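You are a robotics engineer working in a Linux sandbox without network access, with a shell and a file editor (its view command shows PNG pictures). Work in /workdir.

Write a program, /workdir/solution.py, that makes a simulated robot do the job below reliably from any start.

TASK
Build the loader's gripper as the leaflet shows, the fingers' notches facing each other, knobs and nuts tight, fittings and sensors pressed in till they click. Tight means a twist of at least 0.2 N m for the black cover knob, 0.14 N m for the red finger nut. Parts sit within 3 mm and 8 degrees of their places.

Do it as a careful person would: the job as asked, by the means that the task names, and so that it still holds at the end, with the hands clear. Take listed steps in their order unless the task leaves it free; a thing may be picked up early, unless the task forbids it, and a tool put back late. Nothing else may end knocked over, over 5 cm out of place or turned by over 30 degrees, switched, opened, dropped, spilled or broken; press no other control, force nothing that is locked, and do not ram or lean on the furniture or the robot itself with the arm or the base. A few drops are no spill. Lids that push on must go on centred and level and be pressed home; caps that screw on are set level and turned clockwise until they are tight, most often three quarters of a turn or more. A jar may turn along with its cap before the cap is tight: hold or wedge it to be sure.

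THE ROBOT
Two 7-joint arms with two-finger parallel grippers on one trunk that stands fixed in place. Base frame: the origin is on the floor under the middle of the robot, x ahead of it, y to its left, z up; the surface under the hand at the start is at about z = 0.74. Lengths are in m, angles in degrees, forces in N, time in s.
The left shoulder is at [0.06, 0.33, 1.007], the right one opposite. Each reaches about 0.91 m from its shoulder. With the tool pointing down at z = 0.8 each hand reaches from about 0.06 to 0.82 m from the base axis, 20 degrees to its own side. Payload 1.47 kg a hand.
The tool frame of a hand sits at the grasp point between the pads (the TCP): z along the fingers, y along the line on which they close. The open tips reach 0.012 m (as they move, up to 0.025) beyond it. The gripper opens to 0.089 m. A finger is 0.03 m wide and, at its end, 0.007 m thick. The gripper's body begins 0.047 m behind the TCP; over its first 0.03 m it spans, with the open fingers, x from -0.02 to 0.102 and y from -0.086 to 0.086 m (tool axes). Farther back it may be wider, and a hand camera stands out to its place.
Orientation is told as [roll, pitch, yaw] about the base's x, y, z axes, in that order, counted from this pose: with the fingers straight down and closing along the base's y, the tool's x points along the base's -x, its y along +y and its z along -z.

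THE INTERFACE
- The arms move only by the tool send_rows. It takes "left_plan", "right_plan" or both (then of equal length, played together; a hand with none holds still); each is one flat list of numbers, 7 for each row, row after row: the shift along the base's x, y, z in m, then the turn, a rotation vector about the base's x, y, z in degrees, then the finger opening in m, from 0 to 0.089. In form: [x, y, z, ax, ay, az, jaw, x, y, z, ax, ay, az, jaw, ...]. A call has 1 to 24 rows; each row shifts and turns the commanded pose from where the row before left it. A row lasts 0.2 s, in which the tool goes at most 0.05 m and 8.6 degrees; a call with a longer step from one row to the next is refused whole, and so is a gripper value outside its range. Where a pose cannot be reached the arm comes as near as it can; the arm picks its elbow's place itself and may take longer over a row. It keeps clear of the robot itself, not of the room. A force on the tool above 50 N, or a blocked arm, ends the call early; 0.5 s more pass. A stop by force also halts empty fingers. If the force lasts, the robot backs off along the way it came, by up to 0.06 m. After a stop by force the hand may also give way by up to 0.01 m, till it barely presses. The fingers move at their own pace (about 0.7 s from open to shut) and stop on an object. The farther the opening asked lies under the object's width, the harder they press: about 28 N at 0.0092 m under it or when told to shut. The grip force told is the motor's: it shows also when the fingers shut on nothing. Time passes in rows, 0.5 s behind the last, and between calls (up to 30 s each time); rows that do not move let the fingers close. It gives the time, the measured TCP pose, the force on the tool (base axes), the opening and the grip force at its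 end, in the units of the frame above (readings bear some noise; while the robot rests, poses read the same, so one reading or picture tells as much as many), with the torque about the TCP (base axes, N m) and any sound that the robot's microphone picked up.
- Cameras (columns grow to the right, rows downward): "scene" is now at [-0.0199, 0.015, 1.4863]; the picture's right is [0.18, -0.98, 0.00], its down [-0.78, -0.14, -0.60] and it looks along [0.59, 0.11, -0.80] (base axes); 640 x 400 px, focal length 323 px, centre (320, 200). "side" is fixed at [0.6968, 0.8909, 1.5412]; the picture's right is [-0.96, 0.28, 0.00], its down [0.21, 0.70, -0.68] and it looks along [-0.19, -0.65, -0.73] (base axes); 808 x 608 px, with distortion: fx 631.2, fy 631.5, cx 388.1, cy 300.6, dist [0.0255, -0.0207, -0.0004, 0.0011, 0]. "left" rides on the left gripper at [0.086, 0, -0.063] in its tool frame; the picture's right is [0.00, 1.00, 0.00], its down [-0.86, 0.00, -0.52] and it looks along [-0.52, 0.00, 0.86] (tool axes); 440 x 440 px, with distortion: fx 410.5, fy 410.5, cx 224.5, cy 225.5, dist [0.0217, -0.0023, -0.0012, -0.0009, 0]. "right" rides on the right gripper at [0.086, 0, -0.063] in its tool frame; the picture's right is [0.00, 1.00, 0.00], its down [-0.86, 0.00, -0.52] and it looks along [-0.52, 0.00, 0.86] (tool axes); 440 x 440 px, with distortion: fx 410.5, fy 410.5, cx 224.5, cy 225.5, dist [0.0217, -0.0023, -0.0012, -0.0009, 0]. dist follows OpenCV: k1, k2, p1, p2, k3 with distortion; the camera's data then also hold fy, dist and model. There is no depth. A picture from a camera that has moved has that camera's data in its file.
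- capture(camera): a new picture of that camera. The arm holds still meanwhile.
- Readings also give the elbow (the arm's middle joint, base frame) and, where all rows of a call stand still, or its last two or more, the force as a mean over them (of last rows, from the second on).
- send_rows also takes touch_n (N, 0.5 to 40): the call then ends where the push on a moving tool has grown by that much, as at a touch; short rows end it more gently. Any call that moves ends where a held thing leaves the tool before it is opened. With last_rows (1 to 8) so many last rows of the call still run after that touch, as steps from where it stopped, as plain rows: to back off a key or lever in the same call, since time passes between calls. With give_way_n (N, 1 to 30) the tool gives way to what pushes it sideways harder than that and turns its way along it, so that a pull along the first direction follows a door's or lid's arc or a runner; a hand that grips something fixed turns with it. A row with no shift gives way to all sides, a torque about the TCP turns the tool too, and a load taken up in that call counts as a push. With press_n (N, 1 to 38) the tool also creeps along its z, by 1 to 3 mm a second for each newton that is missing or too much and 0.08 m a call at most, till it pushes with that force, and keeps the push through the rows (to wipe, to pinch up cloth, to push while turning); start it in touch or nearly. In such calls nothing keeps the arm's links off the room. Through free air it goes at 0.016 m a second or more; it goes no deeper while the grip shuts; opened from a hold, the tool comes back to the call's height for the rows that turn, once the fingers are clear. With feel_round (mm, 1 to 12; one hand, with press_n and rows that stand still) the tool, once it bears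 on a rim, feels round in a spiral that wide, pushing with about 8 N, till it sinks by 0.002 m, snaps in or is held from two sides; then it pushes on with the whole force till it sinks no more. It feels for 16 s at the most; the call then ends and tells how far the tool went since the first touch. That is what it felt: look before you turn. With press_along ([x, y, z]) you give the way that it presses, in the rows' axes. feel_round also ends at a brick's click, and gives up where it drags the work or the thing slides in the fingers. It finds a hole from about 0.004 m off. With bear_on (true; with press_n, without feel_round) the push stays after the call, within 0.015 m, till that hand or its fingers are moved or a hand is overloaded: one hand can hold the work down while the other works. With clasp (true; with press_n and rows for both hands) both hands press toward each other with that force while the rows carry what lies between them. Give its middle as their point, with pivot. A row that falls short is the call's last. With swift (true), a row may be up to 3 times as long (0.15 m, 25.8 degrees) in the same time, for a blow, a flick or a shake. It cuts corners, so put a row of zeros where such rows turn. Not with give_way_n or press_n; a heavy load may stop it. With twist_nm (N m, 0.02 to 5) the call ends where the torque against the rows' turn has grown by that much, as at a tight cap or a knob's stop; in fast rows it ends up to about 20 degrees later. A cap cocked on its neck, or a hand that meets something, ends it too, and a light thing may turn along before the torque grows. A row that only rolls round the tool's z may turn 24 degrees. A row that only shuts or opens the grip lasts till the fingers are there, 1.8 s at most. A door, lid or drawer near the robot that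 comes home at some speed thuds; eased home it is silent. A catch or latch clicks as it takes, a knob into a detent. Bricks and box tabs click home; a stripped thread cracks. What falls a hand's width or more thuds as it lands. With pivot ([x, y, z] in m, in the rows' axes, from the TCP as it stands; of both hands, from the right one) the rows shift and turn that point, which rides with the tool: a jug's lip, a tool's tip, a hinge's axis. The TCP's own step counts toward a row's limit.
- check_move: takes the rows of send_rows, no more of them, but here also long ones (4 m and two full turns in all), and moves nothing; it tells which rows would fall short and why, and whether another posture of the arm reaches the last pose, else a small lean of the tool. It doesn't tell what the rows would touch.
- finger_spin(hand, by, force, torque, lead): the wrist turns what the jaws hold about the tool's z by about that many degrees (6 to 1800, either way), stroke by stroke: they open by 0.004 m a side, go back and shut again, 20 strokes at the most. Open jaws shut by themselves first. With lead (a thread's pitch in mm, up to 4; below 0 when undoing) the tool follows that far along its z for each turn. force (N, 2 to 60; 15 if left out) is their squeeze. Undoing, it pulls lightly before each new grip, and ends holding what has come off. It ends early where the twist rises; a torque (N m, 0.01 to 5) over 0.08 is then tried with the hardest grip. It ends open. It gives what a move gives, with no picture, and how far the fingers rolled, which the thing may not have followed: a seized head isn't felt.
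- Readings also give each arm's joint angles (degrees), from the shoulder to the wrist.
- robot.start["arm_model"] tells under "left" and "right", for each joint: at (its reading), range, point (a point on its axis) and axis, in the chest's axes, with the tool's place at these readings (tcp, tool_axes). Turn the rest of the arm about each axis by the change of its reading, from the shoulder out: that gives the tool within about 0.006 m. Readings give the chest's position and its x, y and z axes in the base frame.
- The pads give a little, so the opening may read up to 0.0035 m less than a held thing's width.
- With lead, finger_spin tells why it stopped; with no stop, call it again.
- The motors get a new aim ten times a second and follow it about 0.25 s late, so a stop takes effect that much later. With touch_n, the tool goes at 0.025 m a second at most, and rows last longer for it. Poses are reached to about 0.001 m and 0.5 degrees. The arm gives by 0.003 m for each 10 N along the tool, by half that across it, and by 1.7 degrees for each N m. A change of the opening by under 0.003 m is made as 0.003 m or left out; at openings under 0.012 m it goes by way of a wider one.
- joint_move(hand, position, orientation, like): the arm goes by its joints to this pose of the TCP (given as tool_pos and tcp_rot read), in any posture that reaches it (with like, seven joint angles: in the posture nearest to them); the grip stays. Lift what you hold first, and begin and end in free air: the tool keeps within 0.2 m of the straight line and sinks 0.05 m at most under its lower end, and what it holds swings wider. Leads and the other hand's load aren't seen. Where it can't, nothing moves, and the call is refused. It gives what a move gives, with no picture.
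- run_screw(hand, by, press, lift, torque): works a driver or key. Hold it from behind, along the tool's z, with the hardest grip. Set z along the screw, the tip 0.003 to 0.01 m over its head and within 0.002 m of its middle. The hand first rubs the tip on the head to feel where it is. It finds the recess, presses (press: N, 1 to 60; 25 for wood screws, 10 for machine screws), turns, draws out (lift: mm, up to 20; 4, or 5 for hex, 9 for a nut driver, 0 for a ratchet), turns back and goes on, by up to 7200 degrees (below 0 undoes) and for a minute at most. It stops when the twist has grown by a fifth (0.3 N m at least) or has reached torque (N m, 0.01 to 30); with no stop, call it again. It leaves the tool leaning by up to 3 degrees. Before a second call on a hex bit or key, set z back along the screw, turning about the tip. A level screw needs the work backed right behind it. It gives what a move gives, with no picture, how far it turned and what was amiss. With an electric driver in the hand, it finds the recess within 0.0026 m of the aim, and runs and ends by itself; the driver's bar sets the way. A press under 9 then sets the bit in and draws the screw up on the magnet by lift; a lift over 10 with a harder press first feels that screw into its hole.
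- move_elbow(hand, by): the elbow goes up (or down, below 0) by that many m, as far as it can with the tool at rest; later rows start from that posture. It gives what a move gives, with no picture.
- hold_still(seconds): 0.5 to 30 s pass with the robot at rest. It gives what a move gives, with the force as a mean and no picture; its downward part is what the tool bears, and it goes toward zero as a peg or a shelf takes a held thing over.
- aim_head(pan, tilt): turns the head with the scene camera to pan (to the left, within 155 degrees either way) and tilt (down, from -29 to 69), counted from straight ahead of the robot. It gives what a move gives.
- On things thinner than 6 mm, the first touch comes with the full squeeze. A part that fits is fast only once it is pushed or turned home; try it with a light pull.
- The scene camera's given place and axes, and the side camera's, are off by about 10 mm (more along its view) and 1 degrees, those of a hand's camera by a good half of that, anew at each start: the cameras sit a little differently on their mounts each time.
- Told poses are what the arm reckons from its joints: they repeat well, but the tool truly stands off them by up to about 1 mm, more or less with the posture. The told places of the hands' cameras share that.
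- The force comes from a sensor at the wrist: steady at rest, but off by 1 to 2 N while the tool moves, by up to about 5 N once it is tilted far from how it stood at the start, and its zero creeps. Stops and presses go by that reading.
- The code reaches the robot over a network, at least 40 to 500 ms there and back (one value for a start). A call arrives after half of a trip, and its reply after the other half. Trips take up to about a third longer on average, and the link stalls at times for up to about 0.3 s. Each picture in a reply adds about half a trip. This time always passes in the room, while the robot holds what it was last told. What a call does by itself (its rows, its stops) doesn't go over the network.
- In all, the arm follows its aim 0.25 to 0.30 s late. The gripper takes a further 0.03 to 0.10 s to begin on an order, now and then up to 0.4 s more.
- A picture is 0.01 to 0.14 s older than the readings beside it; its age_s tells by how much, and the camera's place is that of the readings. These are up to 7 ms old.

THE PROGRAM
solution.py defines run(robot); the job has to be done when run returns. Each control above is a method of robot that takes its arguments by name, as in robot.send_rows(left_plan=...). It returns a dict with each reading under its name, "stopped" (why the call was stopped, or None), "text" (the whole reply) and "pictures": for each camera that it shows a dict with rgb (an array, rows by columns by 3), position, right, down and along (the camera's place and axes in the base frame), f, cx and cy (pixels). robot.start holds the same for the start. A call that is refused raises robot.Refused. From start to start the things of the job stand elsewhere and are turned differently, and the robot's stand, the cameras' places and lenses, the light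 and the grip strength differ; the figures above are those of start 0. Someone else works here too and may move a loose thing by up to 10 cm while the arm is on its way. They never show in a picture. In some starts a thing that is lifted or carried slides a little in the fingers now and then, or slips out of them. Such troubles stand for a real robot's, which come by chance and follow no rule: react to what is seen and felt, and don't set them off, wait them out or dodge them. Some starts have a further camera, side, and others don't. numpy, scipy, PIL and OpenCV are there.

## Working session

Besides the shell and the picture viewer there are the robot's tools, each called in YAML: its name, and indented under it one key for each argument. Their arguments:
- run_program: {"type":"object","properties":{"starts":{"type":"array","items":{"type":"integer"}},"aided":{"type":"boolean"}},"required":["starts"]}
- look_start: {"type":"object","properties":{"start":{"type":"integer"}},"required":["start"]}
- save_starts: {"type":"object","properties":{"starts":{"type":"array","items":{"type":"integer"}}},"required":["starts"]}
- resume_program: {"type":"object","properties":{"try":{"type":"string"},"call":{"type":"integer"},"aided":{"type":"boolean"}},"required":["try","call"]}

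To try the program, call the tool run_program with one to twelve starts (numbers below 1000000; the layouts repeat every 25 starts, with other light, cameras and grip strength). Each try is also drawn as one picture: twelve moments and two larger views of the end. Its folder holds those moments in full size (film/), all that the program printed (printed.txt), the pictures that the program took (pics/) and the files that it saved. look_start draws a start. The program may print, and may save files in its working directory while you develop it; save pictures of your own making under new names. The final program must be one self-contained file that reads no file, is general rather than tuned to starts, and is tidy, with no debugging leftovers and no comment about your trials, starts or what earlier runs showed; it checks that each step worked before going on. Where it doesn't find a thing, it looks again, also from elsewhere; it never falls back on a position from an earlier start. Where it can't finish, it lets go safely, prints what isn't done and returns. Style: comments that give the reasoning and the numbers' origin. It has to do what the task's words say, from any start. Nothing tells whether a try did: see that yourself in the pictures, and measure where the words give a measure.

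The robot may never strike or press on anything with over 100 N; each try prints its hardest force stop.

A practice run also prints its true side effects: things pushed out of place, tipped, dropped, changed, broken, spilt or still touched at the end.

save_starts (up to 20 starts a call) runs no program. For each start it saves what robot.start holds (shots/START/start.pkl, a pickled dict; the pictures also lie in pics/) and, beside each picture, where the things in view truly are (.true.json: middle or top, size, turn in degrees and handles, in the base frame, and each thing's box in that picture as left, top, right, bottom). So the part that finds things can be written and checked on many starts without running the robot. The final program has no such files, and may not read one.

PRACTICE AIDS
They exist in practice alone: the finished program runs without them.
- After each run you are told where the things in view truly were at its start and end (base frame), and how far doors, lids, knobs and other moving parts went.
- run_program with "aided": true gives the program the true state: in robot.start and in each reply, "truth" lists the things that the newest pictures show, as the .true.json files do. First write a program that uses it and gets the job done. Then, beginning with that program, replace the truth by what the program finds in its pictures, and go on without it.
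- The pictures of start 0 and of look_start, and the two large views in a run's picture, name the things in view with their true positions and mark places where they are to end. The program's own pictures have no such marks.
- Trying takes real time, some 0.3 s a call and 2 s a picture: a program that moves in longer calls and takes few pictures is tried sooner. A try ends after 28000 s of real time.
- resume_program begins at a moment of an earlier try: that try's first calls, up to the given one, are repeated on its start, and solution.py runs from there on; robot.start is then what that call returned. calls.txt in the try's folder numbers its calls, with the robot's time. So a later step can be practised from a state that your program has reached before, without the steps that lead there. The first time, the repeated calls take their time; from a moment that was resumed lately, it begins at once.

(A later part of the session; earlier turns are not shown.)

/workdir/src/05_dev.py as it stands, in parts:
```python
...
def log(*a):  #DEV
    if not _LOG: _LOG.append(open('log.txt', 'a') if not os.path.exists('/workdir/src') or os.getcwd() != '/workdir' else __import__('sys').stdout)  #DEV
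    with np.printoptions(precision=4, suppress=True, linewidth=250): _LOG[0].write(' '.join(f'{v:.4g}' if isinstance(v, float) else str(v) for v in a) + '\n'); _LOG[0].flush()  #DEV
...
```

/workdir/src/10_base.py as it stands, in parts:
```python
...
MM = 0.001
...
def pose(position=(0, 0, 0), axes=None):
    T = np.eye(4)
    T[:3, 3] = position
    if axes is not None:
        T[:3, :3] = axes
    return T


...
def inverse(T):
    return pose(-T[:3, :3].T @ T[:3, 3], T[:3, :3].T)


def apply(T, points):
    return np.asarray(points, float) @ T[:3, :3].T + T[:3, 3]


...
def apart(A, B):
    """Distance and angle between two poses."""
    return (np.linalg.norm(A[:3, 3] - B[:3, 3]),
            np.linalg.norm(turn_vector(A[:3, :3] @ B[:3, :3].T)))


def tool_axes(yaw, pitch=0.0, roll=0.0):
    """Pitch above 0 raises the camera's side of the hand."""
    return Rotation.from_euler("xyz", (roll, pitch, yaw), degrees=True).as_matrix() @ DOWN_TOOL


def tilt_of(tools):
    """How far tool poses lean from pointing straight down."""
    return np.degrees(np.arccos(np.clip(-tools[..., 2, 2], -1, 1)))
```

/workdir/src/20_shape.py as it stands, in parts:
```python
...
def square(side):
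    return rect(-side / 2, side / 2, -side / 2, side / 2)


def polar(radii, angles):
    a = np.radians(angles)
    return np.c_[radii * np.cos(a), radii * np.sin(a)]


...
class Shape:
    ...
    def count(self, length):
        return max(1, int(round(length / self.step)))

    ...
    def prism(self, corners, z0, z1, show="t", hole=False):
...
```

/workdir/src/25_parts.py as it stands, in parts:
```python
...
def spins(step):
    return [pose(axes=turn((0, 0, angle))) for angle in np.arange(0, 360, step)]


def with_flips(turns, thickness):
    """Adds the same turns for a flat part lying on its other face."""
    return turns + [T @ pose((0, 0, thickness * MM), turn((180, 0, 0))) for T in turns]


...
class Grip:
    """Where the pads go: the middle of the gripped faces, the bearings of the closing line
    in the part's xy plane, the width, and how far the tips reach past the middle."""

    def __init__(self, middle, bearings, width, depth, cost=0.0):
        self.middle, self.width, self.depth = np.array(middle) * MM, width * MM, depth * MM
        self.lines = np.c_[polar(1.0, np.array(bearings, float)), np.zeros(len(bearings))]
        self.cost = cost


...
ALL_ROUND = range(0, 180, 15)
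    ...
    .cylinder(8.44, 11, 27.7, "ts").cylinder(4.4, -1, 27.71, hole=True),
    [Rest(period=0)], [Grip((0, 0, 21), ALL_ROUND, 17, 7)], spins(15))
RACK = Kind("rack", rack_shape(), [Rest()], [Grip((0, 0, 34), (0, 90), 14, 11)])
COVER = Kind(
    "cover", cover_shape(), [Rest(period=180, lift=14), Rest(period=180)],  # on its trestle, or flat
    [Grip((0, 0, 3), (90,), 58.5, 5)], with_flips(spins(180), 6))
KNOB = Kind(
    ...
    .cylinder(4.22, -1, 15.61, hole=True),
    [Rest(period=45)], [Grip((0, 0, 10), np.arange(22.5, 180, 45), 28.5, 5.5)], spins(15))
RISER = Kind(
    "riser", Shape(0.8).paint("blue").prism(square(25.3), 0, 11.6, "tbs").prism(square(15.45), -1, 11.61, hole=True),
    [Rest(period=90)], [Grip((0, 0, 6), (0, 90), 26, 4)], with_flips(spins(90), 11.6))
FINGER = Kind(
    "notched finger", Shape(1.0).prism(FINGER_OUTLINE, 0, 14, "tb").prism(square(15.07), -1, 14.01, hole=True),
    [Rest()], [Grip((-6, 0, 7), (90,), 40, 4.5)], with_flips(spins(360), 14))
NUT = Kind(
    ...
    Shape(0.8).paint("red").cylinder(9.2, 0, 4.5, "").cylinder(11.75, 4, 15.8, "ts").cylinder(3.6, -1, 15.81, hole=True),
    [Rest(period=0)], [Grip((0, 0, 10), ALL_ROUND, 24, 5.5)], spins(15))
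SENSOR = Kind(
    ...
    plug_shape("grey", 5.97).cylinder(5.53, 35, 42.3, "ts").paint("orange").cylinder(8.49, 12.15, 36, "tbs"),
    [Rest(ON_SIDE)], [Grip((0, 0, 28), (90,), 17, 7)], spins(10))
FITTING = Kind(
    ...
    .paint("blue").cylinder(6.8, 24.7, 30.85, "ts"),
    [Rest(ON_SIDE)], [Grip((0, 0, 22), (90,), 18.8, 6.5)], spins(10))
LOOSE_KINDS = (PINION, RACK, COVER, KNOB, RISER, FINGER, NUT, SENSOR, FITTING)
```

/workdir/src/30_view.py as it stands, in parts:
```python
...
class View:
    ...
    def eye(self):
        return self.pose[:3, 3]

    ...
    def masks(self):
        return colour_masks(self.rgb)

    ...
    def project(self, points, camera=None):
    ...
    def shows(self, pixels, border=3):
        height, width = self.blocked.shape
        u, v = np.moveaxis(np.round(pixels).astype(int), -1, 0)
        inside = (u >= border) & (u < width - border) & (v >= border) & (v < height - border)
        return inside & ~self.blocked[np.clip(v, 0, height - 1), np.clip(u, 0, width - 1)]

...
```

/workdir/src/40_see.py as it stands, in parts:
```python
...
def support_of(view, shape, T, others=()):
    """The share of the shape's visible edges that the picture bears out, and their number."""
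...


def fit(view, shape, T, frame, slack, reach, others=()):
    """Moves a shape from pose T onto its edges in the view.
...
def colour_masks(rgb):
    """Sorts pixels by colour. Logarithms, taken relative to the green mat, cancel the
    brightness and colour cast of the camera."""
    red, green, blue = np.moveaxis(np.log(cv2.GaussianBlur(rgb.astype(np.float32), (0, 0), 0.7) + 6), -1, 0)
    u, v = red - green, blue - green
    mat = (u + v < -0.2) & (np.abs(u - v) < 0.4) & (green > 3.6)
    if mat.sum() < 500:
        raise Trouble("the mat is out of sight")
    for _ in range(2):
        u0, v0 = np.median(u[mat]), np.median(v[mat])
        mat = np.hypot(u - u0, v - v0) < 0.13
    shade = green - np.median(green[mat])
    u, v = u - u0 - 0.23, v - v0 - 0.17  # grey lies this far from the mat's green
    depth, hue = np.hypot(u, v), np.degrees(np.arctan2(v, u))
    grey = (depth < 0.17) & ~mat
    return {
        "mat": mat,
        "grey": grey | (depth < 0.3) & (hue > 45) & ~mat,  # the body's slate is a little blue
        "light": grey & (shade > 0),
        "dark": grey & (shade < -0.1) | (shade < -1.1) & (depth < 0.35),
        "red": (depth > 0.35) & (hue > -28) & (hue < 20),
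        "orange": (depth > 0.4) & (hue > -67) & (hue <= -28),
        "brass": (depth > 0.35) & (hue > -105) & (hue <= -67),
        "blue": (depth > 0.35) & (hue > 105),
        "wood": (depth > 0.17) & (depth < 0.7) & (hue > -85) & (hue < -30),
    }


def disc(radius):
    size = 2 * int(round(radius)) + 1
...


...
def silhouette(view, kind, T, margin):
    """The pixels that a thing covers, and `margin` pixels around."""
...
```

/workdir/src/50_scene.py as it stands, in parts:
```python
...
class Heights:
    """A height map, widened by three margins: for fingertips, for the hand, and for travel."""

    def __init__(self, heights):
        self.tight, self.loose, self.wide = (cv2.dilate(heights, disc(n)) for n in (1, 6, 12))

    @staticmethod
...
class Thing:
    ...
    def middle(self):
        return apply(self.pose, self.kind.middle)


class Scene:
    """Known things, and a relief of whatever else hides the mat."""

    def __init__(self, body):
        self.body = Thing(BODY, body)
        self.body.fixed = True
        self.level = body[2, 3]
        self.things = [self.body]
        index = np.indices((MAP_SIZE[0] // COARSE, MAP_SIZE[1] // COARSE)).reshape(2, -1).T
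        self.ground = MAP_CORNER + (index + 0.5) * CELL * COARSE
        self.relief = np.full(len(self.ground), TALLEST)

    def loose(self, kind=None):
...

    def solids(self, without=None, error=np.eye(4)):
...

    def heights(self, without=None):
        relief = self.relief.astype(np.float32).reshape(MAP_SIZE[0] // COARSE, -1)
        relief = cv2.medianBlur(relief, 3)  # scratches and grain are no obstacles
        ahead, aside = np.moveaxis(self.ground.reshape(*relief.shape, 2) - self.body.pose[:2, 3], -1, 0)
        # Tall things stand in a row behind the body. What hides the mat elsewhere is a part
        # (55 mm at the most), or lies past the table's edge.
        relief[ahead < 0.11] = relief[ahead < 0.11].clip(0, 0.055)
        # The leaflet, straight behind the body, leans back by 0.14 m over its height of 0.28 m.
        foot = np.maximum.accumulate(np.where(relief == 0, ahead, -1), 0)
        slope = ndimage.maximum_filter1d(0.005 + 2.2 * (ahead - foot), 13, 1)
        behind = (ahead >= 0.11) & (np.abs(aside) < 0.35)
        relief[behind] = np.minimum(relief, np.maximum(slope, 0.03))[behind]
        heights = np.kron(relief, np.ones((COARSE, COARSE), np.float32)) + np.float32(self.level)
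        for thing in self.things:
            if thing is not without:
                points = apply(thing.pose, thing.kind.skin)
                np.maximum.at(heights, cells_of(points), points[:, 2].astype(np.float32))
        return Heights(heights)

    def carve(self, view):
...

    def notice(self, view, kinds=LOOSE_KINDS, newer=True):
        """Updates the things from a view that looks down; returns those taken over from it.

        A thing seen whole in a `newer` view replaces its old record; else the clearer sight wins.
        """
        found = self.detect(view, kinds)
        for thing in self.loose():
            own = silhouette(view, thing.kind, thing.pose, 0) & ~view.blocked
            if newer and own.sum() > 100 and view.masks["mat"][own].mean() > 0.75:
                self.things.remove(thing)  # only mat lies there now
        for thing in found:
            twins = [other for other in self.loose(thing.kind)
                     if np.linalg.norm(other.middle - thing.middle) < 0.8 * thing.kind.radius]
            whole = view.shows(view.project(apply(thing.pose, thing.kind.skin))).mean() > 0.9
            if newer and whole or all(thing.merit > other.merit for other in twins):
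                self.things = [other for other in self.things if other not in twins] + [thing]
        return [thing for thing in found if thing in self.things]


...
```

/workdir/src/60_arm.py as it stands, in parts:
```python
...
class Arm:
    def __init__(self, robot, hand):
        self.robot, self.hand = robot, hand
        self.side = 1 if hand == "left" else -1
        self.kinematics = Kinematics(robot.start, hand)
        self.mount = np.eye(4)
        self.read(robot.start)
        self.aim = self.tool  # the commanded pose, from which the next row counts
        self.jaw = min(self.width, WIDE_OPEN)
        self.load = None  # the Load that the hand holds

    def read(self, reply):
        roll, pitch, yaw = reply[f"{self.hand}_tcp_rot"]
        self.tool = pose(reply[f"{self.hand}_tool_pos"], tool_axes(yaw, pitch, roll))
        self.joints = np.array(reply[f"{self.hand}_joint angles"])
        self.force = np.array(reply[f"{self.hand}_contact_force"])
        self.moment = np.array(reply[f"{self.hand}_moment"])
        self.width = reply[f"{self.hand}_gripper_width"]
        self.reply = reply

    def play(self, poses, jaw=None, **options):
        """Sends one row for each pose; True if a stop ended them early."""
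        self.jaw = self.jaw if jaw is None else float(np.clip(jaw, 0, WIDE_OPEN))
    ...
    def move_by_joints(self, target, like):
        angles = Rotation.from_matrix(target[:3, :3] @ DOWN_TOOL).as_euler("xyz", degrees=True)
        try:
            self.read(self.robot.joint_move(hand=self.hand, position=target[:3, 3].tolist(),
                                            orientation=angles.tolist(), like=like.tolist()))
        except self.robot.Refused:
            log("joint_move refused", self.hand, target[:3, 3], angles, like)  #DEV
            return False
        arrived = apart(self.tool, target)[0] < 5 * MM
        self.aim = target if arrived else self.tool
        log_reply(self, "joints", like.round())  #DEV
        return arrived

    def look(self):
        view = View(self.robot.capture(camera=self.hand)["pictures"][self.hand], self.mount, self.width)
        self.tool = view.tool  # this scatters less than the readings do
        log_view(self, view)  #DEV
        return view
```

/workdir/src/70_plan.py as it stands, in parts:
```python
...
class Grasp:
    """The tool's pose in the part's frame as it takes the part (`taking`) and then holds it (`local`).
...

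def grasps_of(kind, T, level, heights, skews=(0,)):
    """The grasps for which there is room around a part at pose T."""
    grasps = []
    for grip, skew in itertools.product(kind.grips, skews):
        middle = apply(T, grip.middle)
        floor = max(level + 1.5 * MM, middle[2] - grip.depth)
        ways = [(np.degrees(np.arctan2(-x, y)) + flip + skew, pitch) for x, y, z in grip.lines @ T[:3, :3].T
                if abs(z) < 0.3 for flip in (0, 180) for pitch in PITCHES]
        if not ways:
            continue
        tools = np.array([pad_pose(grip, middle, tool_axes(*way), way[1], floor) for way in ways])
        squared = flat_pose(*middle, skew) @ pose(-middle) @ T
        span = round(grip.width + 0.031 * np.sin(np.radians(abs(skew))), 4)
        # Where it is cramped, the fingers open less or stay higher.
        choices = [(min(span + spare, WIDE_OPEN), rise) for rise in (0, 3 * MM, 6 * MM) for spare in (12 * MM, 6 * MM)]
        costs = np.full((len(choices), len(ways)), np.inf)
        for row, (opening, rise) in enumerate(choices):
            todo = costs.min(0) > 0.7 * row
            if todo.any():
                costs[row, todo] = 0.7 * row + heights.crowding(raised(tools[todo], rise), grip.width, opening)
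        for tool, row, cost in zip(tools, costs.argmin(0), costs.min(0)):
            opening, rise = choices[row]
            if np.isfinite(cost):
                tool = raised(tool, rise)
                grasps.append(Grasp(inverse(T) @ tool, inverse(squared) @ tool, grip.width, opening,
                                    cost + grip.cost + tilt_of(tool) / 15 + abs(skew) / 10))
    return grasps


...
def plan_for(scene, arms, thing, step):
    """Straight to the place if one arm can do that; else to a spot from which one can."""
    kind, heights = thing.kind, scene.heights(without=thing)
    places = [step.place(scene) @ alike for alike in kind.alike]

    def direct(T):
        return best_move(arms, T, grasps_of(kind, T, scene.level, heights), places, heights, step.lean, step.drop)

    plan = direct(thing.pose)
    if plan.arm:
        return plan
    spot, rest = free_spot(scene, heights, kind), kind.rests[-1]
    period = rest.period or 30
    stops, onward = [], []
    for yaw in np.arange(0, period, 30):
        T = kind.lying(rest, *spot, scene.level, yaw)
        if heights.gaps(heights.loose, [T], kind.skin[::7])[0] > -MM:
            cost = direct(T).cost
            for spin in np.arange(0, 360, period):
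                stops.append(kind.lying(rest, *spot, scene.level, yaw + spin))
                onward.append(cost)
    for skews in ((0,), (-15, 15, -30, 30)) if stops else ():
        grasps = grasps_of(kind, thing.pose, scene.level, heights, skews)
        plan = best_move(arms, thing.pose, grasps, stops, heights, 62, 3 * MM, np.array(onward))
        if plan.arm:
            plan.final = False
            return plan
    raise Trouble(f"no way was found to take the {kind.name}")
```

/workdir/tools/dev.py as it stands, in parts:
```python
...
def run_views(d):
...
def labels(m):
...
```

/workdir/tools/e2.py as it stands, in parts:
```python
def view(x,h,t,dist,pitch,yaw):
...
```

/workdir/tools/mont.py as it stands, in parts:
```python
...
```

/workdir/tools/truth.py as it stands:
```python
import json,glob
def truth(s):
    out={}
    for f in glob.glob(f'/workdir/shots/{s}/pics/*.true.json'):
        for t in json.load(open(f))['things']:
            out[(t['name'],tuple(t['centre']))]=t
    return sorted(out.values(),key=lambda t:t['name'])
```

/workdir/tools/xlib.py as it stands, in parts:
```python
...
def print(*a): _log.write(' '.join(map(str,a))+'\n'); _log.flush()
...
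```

View /workdir/v/a.png

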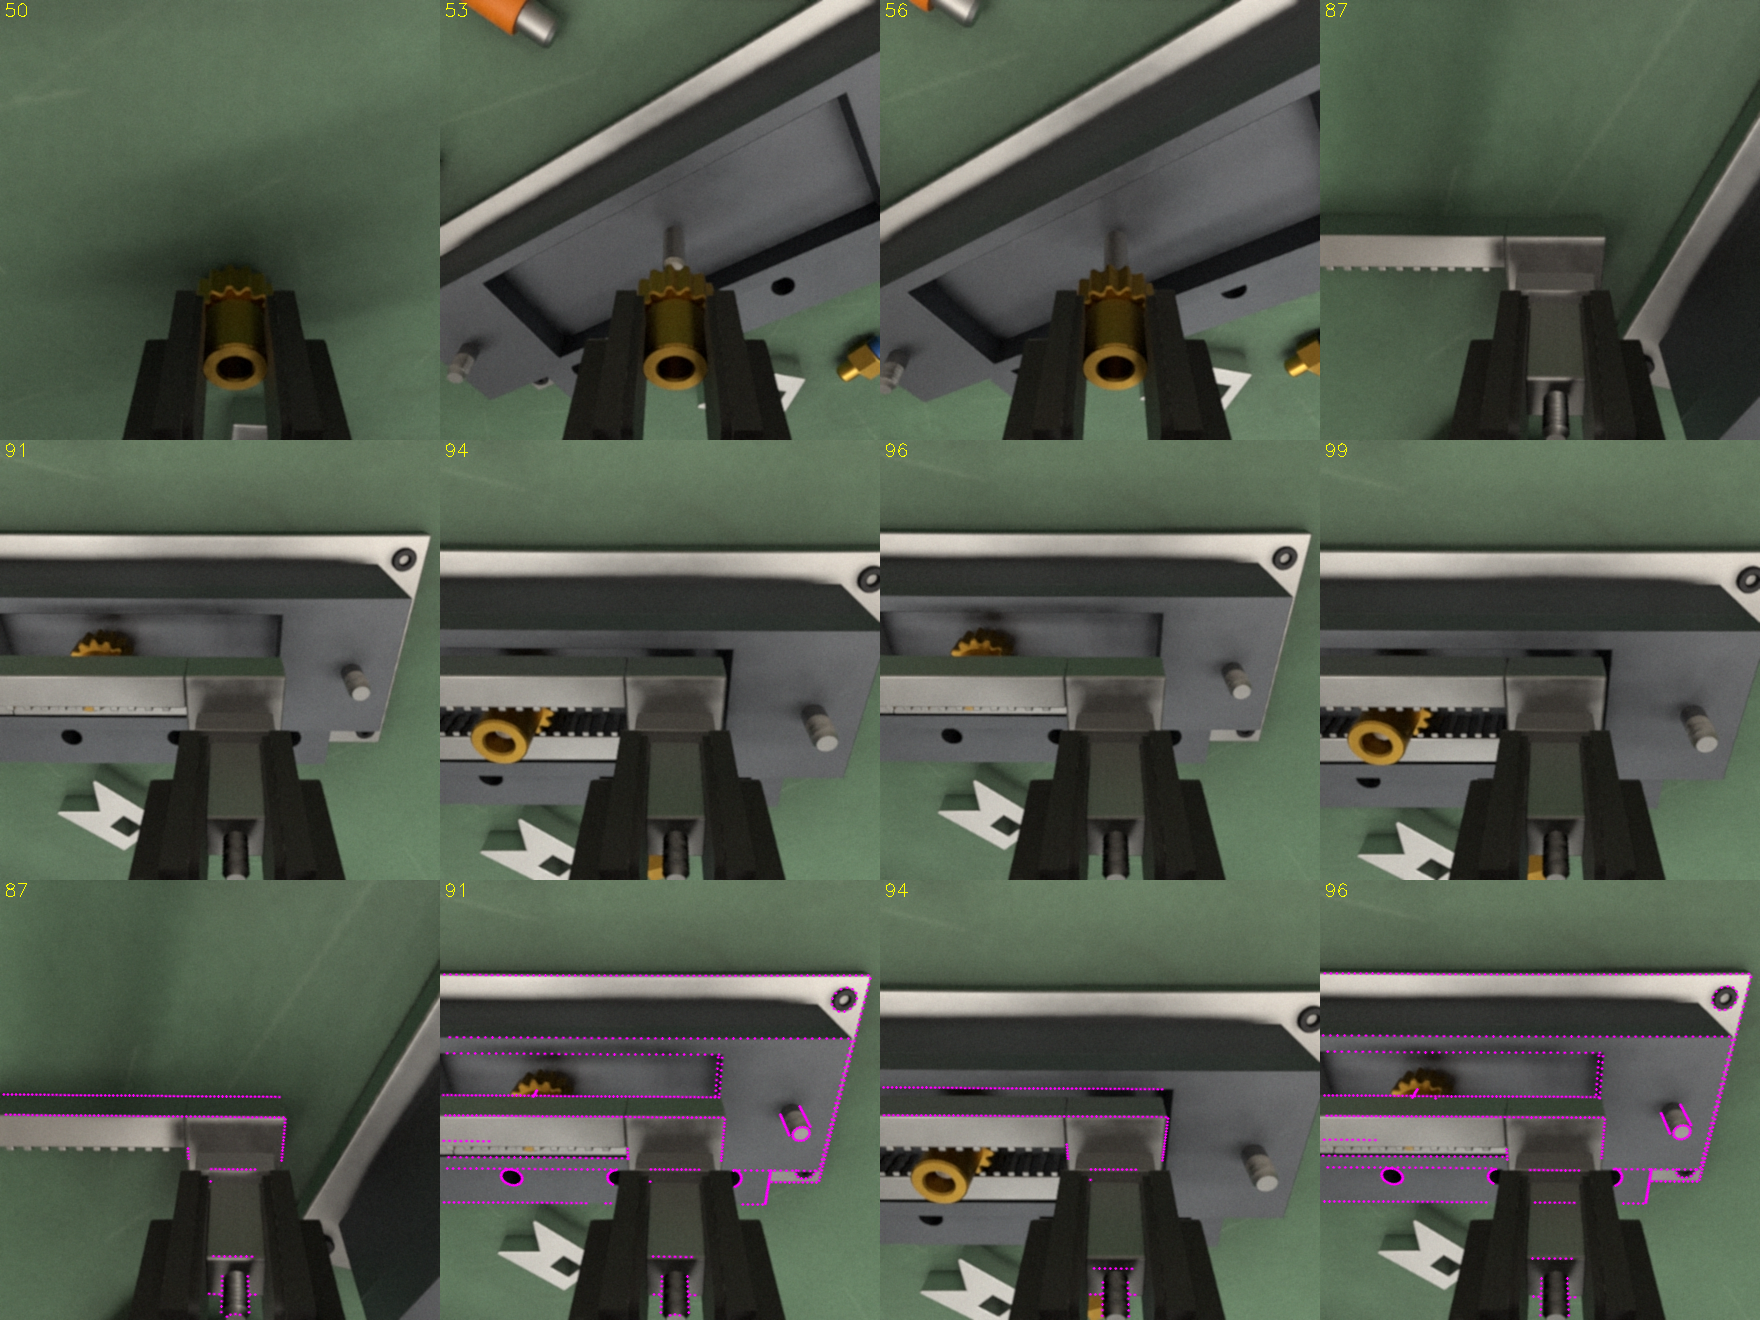

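```bash
cd /workdir && cat > /tmp/a.py <<'E'
exec(open('tools/dev.py').read())
from truth import truth
d='runs/016_start3'
vs=run_views(d)
t=[x for x in truth(3) if x['name']=='brass pinion'][0] if isinstance(truth(3),list) else None
print(t)
P=np.array(t['centre'])
ims=[];ims2=[]
for v in vs[:40]:
    if v.rec['mount'] is None: continue
    px=v.project(P)
    if v.shows(px[None],30)[0] and len(ims)<10:
        m=v.masks; c=(float(px[0]),float(px[1]))
        a=cv2.getRectSubPix(v.rgb[:,:,::-1].copy(),(60,60),c); b=cv2.getRectSubPix(labels(m),(60,60),c)
        ims.append(np.vstack([cv2.resize(x,None,fx=3,fy=3,interpolation=cv2.INTER_NEAREST) for x in (a,b)]))
        top=v.project(P+(0.0065,0,0.014)); u,w=np.round(top).astype(int)
        red, green, blue = np.moveaxis(np.log(cv2.GaussianBlur(v.rgb.astype(np.float32), (0, 0), 0.7) + 6), -1, 0)
        U,V=red-green,blue-green; U=U-np.median(U[m['mat']])-.23; V=V-np.median(V[m['mat']])-.17
        print(v.number,v.rgb[w,u],np.hypot(U,V)[w,u].round(2),np.degrees(np.arctan2(V,U))[w,u].round(),(green-np.median(green[m['mat']]))[w,u].round(2))
cv2.imwrite('v/a.png',np.hstack(ims))
E
python3 /tmp/a.py
```

```text
{'name': 'brass pinion', 'centre': [0.492, -0.02, 0.754], 'size': [0.022, 0.022, 0.028], 'yaw': 11.0, 'tilt': 0, 'foot_top_z': [0.74, 0.768], 'box': [95, 176, 120, 205]}
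12 [255 255 163] 0.43 -92.0 0.51
25 [ 97 120 100] 0.25 -140.0 -0.09
29 [79 60 11] 1.38 -79.0 -0.71
37 [84 63 14] 1.26 -78.0 -0.64
46 [249 252 203] 0.21 -93.0 0.65
49 [245 240 193] 0.23 -84.0 0.45
61 [226 215 152] 0.34 -84.0 0.48
75 [163 159 106] 0.39 -85.0 0.23
77 [242 242 170] 0.36 -88.0 0.49
79 [241 243 196] 0.21 -91.0 0.61
```

```bash
cd /workdir && cp -r src /tmp/src_016 && python3 - <<'E'
import re
def sub(f,a,b,n=1):
    s=open(f).read(); assert s.count(a)>=1,(f,a); open(f,'w').write(s.replace(a,b) if n==0 else s.replace(a,b,n))
f='src/25_parts.py'
sub(f,'''    in the part's xy plane, the width, and how far the tips reach past the middle."""

    def __init__(self, middle, bearings, width, depth, cost=0.0):
        self.middle, self.width, self.depth = np.array(middle) * MM, width * MM, depth * MM
        self.lines = np.c_[polar(1.0, np.array(bearings, float)), np.zeros(len(bearings))]
        self.cost = cost
''','''    in the part's xy plane, the width, and how far the tips reach past the middle, at best and at least."""

    def __init__(self, middle, bearings, width, depth, least):
        self.middle, self.width = np.array(middle) * MM, width * MM
        self.lines = np.c_[polar(1.0, np.array(bearings, float)), np.zeros(len(bearings))]
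        self.depth, self.least = depth * MM, least * MM
''')
sub(f,'Grip((0, 0, 21), ALL_ROUND, 17, 7)','Grip((0, 0, 21), ALL_ROUND, 17, 7, 0)')
sub(f,'Grip((0, 0, 34), (0, 90), 14, 11)','Grip((0, 0, 34), (0, 90), 14, 11, 2)')
sub(f,'Grip((0, 0, 3), (90,), 58.5, 5)','Grip((0, 0, 3), (90,), 58.5, 5, 0)')
sub(f,'28.5, 5.5)','28.5, 5.5, -1)')
sub(f,'(0, 90), 26, 4)','(0, 90), 26, 4, -2.5)')
sub(f,'(90,), 40, 4.5)','(90,), 40, 4.5, -2)')
sub(f,'ALL_ROUND, 24, 5.5)','ALL_ROUND, 24, 5.5, -1)')
sub(f,'(90,), 17, 7)','(90,), 17, 7, 3)')
sub(f,'(90,), 18.8, 6.5)','(90,), 18.8, 6.5, 3)')
sub(f,'prism(square(25.3), 0, 11.6, "tbs").prism(square(15.45), -1, 11.61, hole=True)','prism(square(25.8), 0, 11.9, "tbs").prism(square(15.45), -1, 11.91, hole=True)')
sub(f,'with_flips(spins(90), 11.6)','with_flips(spins(90), 11.9)')
f='src/40_see.py'
sub(f,'''"brass": (depth > 0.35) & (hue > -105) & (hue <= -67),''','''"brass": ((depth > 0.35) | (depth > 0.12) & (shade > 0.3)) & (hue > -105) & (hue <= -67),  # pale where it glares''')
f='src/50_scene.py'
sub(f,'''    def __init__(self, heights):
        self.tight, self.loose, self.wide = (cv2.dilate(heights, disc(n)) for n in (1, 6, 12))
''','''    def __init__(self, heights, floor):
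        self.tight, self.loose, wide = (cv2.dilate(heights, disc(n)) for n in (1, 6, 12))
        self.wide = np.maximum(wide, np.float32(floor))
''')
sub(f,'''        return Heights(heights)
''','''        # Someone may shift a loose part unseen, so travel stays over the tallest of them everywhere.
        tops = [apply(thing.pose, thing.kind.skin)[:, 2].max() for thing in self.loose()]
        return Heights(heights, max(tops, default=self.level))
''')
sub(f,'''        self.things = [self.body]
''','''        self.things = [self.body]
        self.misses = []  # tool poses at which a grasp has failed
''')
sub(f,'''        for thing in self.loose():
            own = silhouette(view, thing.kind, thing.pose, 0) & ~view.blocked
            if newer and own.sum() > 100 and view.masks["mat"][own].mean() > 0.75:
                self.things.remove(thing)  # only mat lies there now
        for thing in found:
            twins = [other for other in self.loose(thing.kind)
                     if np.linalg.norm(other.middle - thing.middle) < 0.8 * thing.kind.radius]
            whole = view.shows(view.project(apply(thing.pose, thing.kind.skin))).mean() > 0.9
            if newer and whole or all(thing.merit > other.merit for other in twins):
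''','''        for thing in self.loose() if newer else ():
            if thing.whole_in(view) and not any(thing.same_as(other) for other in found):
                support, T = self.refit(view, thing)  # glare may bleach a part, but its edges stay
                if support > 0.6:
                    found.append(Thing(thing.kind, T, thing.merit))
                    continue
            own = silhouette(view, thing.kind, thing.pose, 0) & ~view.blocked
            if own.sum() > 100 and view.masks["mat"][own].mean() > 0.75:
                self.things.remove(thing)  # only mat lies there now
        for thing in found:
            twins = [other for other in self.loose() if thing.same_as(other)]
            if newer and thing.whole_in(view) or all(thing.merit > other.merit for other in twins):
''')
sub(f,'''    def notice(self, view,''','''    def refit(self, view, thing):
        """The support and pose of a loose thing that is known to within a few millimetres."""
        shape, others = thing.kind.shape, self.solids()
        T = fit(view, shape, thing.pose, pose(thing.middle), (3, 3, 0, 0, 0, 0 if thing.round else 4), 3 * MM, others)
        return support_of(view, shape, T, others)[0], T

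    def notice(self, view,''')
sub(f,'''        return apply(self.pose, self.kind.middle)

''','''        return apply(self.pose, self.kind.middle)

    @property
    def round(self):
        """Whether it looks the same in any yaw."""
        return self.kind.rests[0].period == 0 and abs(self.pose[2, 2]) > 0.99

    def same_as(self, other):
        return self.kind is other.kind and np.linalg.norm(other.middle - self.middle) < 0.8 * self.kind.radius

    def whole_in(self, view):
        return view.shows(view.project(apply(self.pose, self.kind.skin))).mean() > 0.9

''')
f='src/60_arm.py'
sub(f,'''        self.mount = np.eye(4)
        self.read(robot.start)''','''        self.mount = np.eye(4)
        self.offset = np.zeros(3)  # of the tool's readings against the camera's told place, about 0.5 mm
        self.clicked = False
        self.read(robot.start)''')
sub(f,'''pose(reply[f"{self.hand}_tool_pos"], tool_axes(yaw, pitch, roll))''','''pose(reply[f"{self.hand}_tool_pos"] + self.offset, tool_axes(yaw, pitch, roll))''')
sub(f,'''        self.reply = reply
''','''        self.reply = reply
        self.clicked |= any(line.startswith("heard") and ("snap" in line or "click" in line)
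                            for line in reply["text"].splitlines())
''')
sub(f,'''        self.tool = view.tool  # this scatters less than the readings do
''','''        self.offset += 0.15 * (view.tool - self.tool)[:3, 3]
        self.tool = view.tool  # this scatters less than the readings do
''')
sub(f,'''position=target[:3, 3].tolist(),''','''position=(target[:3, 3] - self.offset).tolist(),''')
f='src/70_plan.py'
sub(f,'def grasps_of(kind, T, level, heights, skews=(0,)):','def grasps_of(scene, kind, T, heights, skews=(0,)):')
sub(f,'floor = max(level + 1.5 * MM,','floor = max(scene.level + 1.5 * MM,')
sub(f,'''for rise in (0, 3 * MM, 6 * MM) for spare in (12 * MM, 6 * MM)]
''','''for rise in (0, 3 * MM, 6 * MM) for spare in (12 * MM, 6 * MM)
                   if not rise or floor + rise <= middle[2] - grip.least]
''')
sub(f,'''                grasps.append(Grasp(inverse(T) @ tool, inverse(squared) @ tool, grip.width, opening,
                                    cost + grip.cost + tilt_of(tool) / 15 + abs(skew) / 10))''','''                cost += 8 * sum(np.less(apart(tool, miss), (0.01, 8)).all() for miss in scene.misses)
                grasps.append(Grasp(inverse(T) @ tool, inverse(squared) @ tool, grip.width, opening,
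                                    cost + tilt_of(tool) / 15 + abs(skew) / 10))''')
sub(f,'grasps_of(kind, T, scene.level, heights)','grasps_of(scene, kind, T, heights)')
sub(f,'grasps_of(kind, thing.pose, scene.level, heights, skews)','grasps_of(scene, kind, thing.pose, heights, skews)')
E
grep -h -o 'heard.*' runs/016_start*/log.txt | sort | uniq -c; grep -h heard runs/016_start10/log.txt | head -2 | cut -c1-250; head -c 1500 runs/016_start10/calls.txt
```

```text
     13 heard: snap
    #497 t=944.2 l 4  [570.5 -23.7 813.5] [-0.2, -0.2, 104.6] e [ 0.7 -0.4 13.7] F [-8.4  6.  21.9] Mz 0.05 w 0 [ 28  39   9  88  -8  54 -36] heard: snap
    #527 t=990.8 l 4  [570.3 -75.2 813.5] [0.0, 0.0, 104.8] e [ 0.7  0.1 14.3] F [-8.7  8.2 22.5] Mz -0.03 w 0 [ 36  45   3  77  -2  58 -36] heard: snap
1 2.9 s joint_move
2 5.7 s joint_move
3 5.9 s capture
4 9.0 s send_rows
5 9.2 s capture
6 11.9 s send_rows
7 12.0 s capture
8 14.5 s send_rows
9 14.7 s capture
10 17.8 s send_rows
11 18.0 s capture
12 20.0 s send_rows
13 20.1 s capture
14 22.1 s send_rows
15 24.1 s joint_move
16 24.2 s capture
17 27.3 s send_rows
18 27.5 s capture
19 30.2 s send_rows
20 30.4 s capture
21 32.3 s send_rows
22 32.5 s capture
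23 35.6 s send_rows
24 35.7 s capture
25 37.7 s send_rows
26 37.9 s capture
27 63.3 s send_rows
28 63.5 s capture
29 66.7 s send_rows
30 66.8 s capture
31 71.4 s send_rows
32 71.6 s capture
33 75.5 s send_rows
34 77.7 s joint_move
35 82.2 s send_rows
36 82.3 s capture
37 86.0 s send_rows
38 86.2 s capture
39 90.8 s send_rows
40 90.9 s capture
41 111.1 s send_rows
42 112.4 s joint_move
43 117.3 s send_rows
44 117.5 s capture
45 120.1 s send_rows
46 120.3 s capture
47 122.2 s send_rows
48 124.3 s send_rows
49 125.3 s send_rows
50 125.5 s capture
51 126.5 s send_rows
52 128.4 s send_rows
53 128.6 s capture
54 129.8 s send_rows
55 130.8 s send_rows
56 131.0 s capture
57 136.3 s send_rows
58 137.3 s send_rows
59 138.8 s send_rows
60 138.9 s capture
61 143.8 s send_rows
62 146.5 s send_rows
63 146.7 s capture
64 150.2 s send_rows
65 155.2 s send_rows
66 155.4 s capture
67 157.7 s send_rows
68 159.8 s send_rows
69 161.0 s send_rows
70 161.2 s capture
71 162.4 s send_rows
72 167.9 s send_rows
73 169.0 s send_rows
74 169.1 s capture
75 170.3 s send_rows
76 172.0 s send_rows
77 172.1 
```

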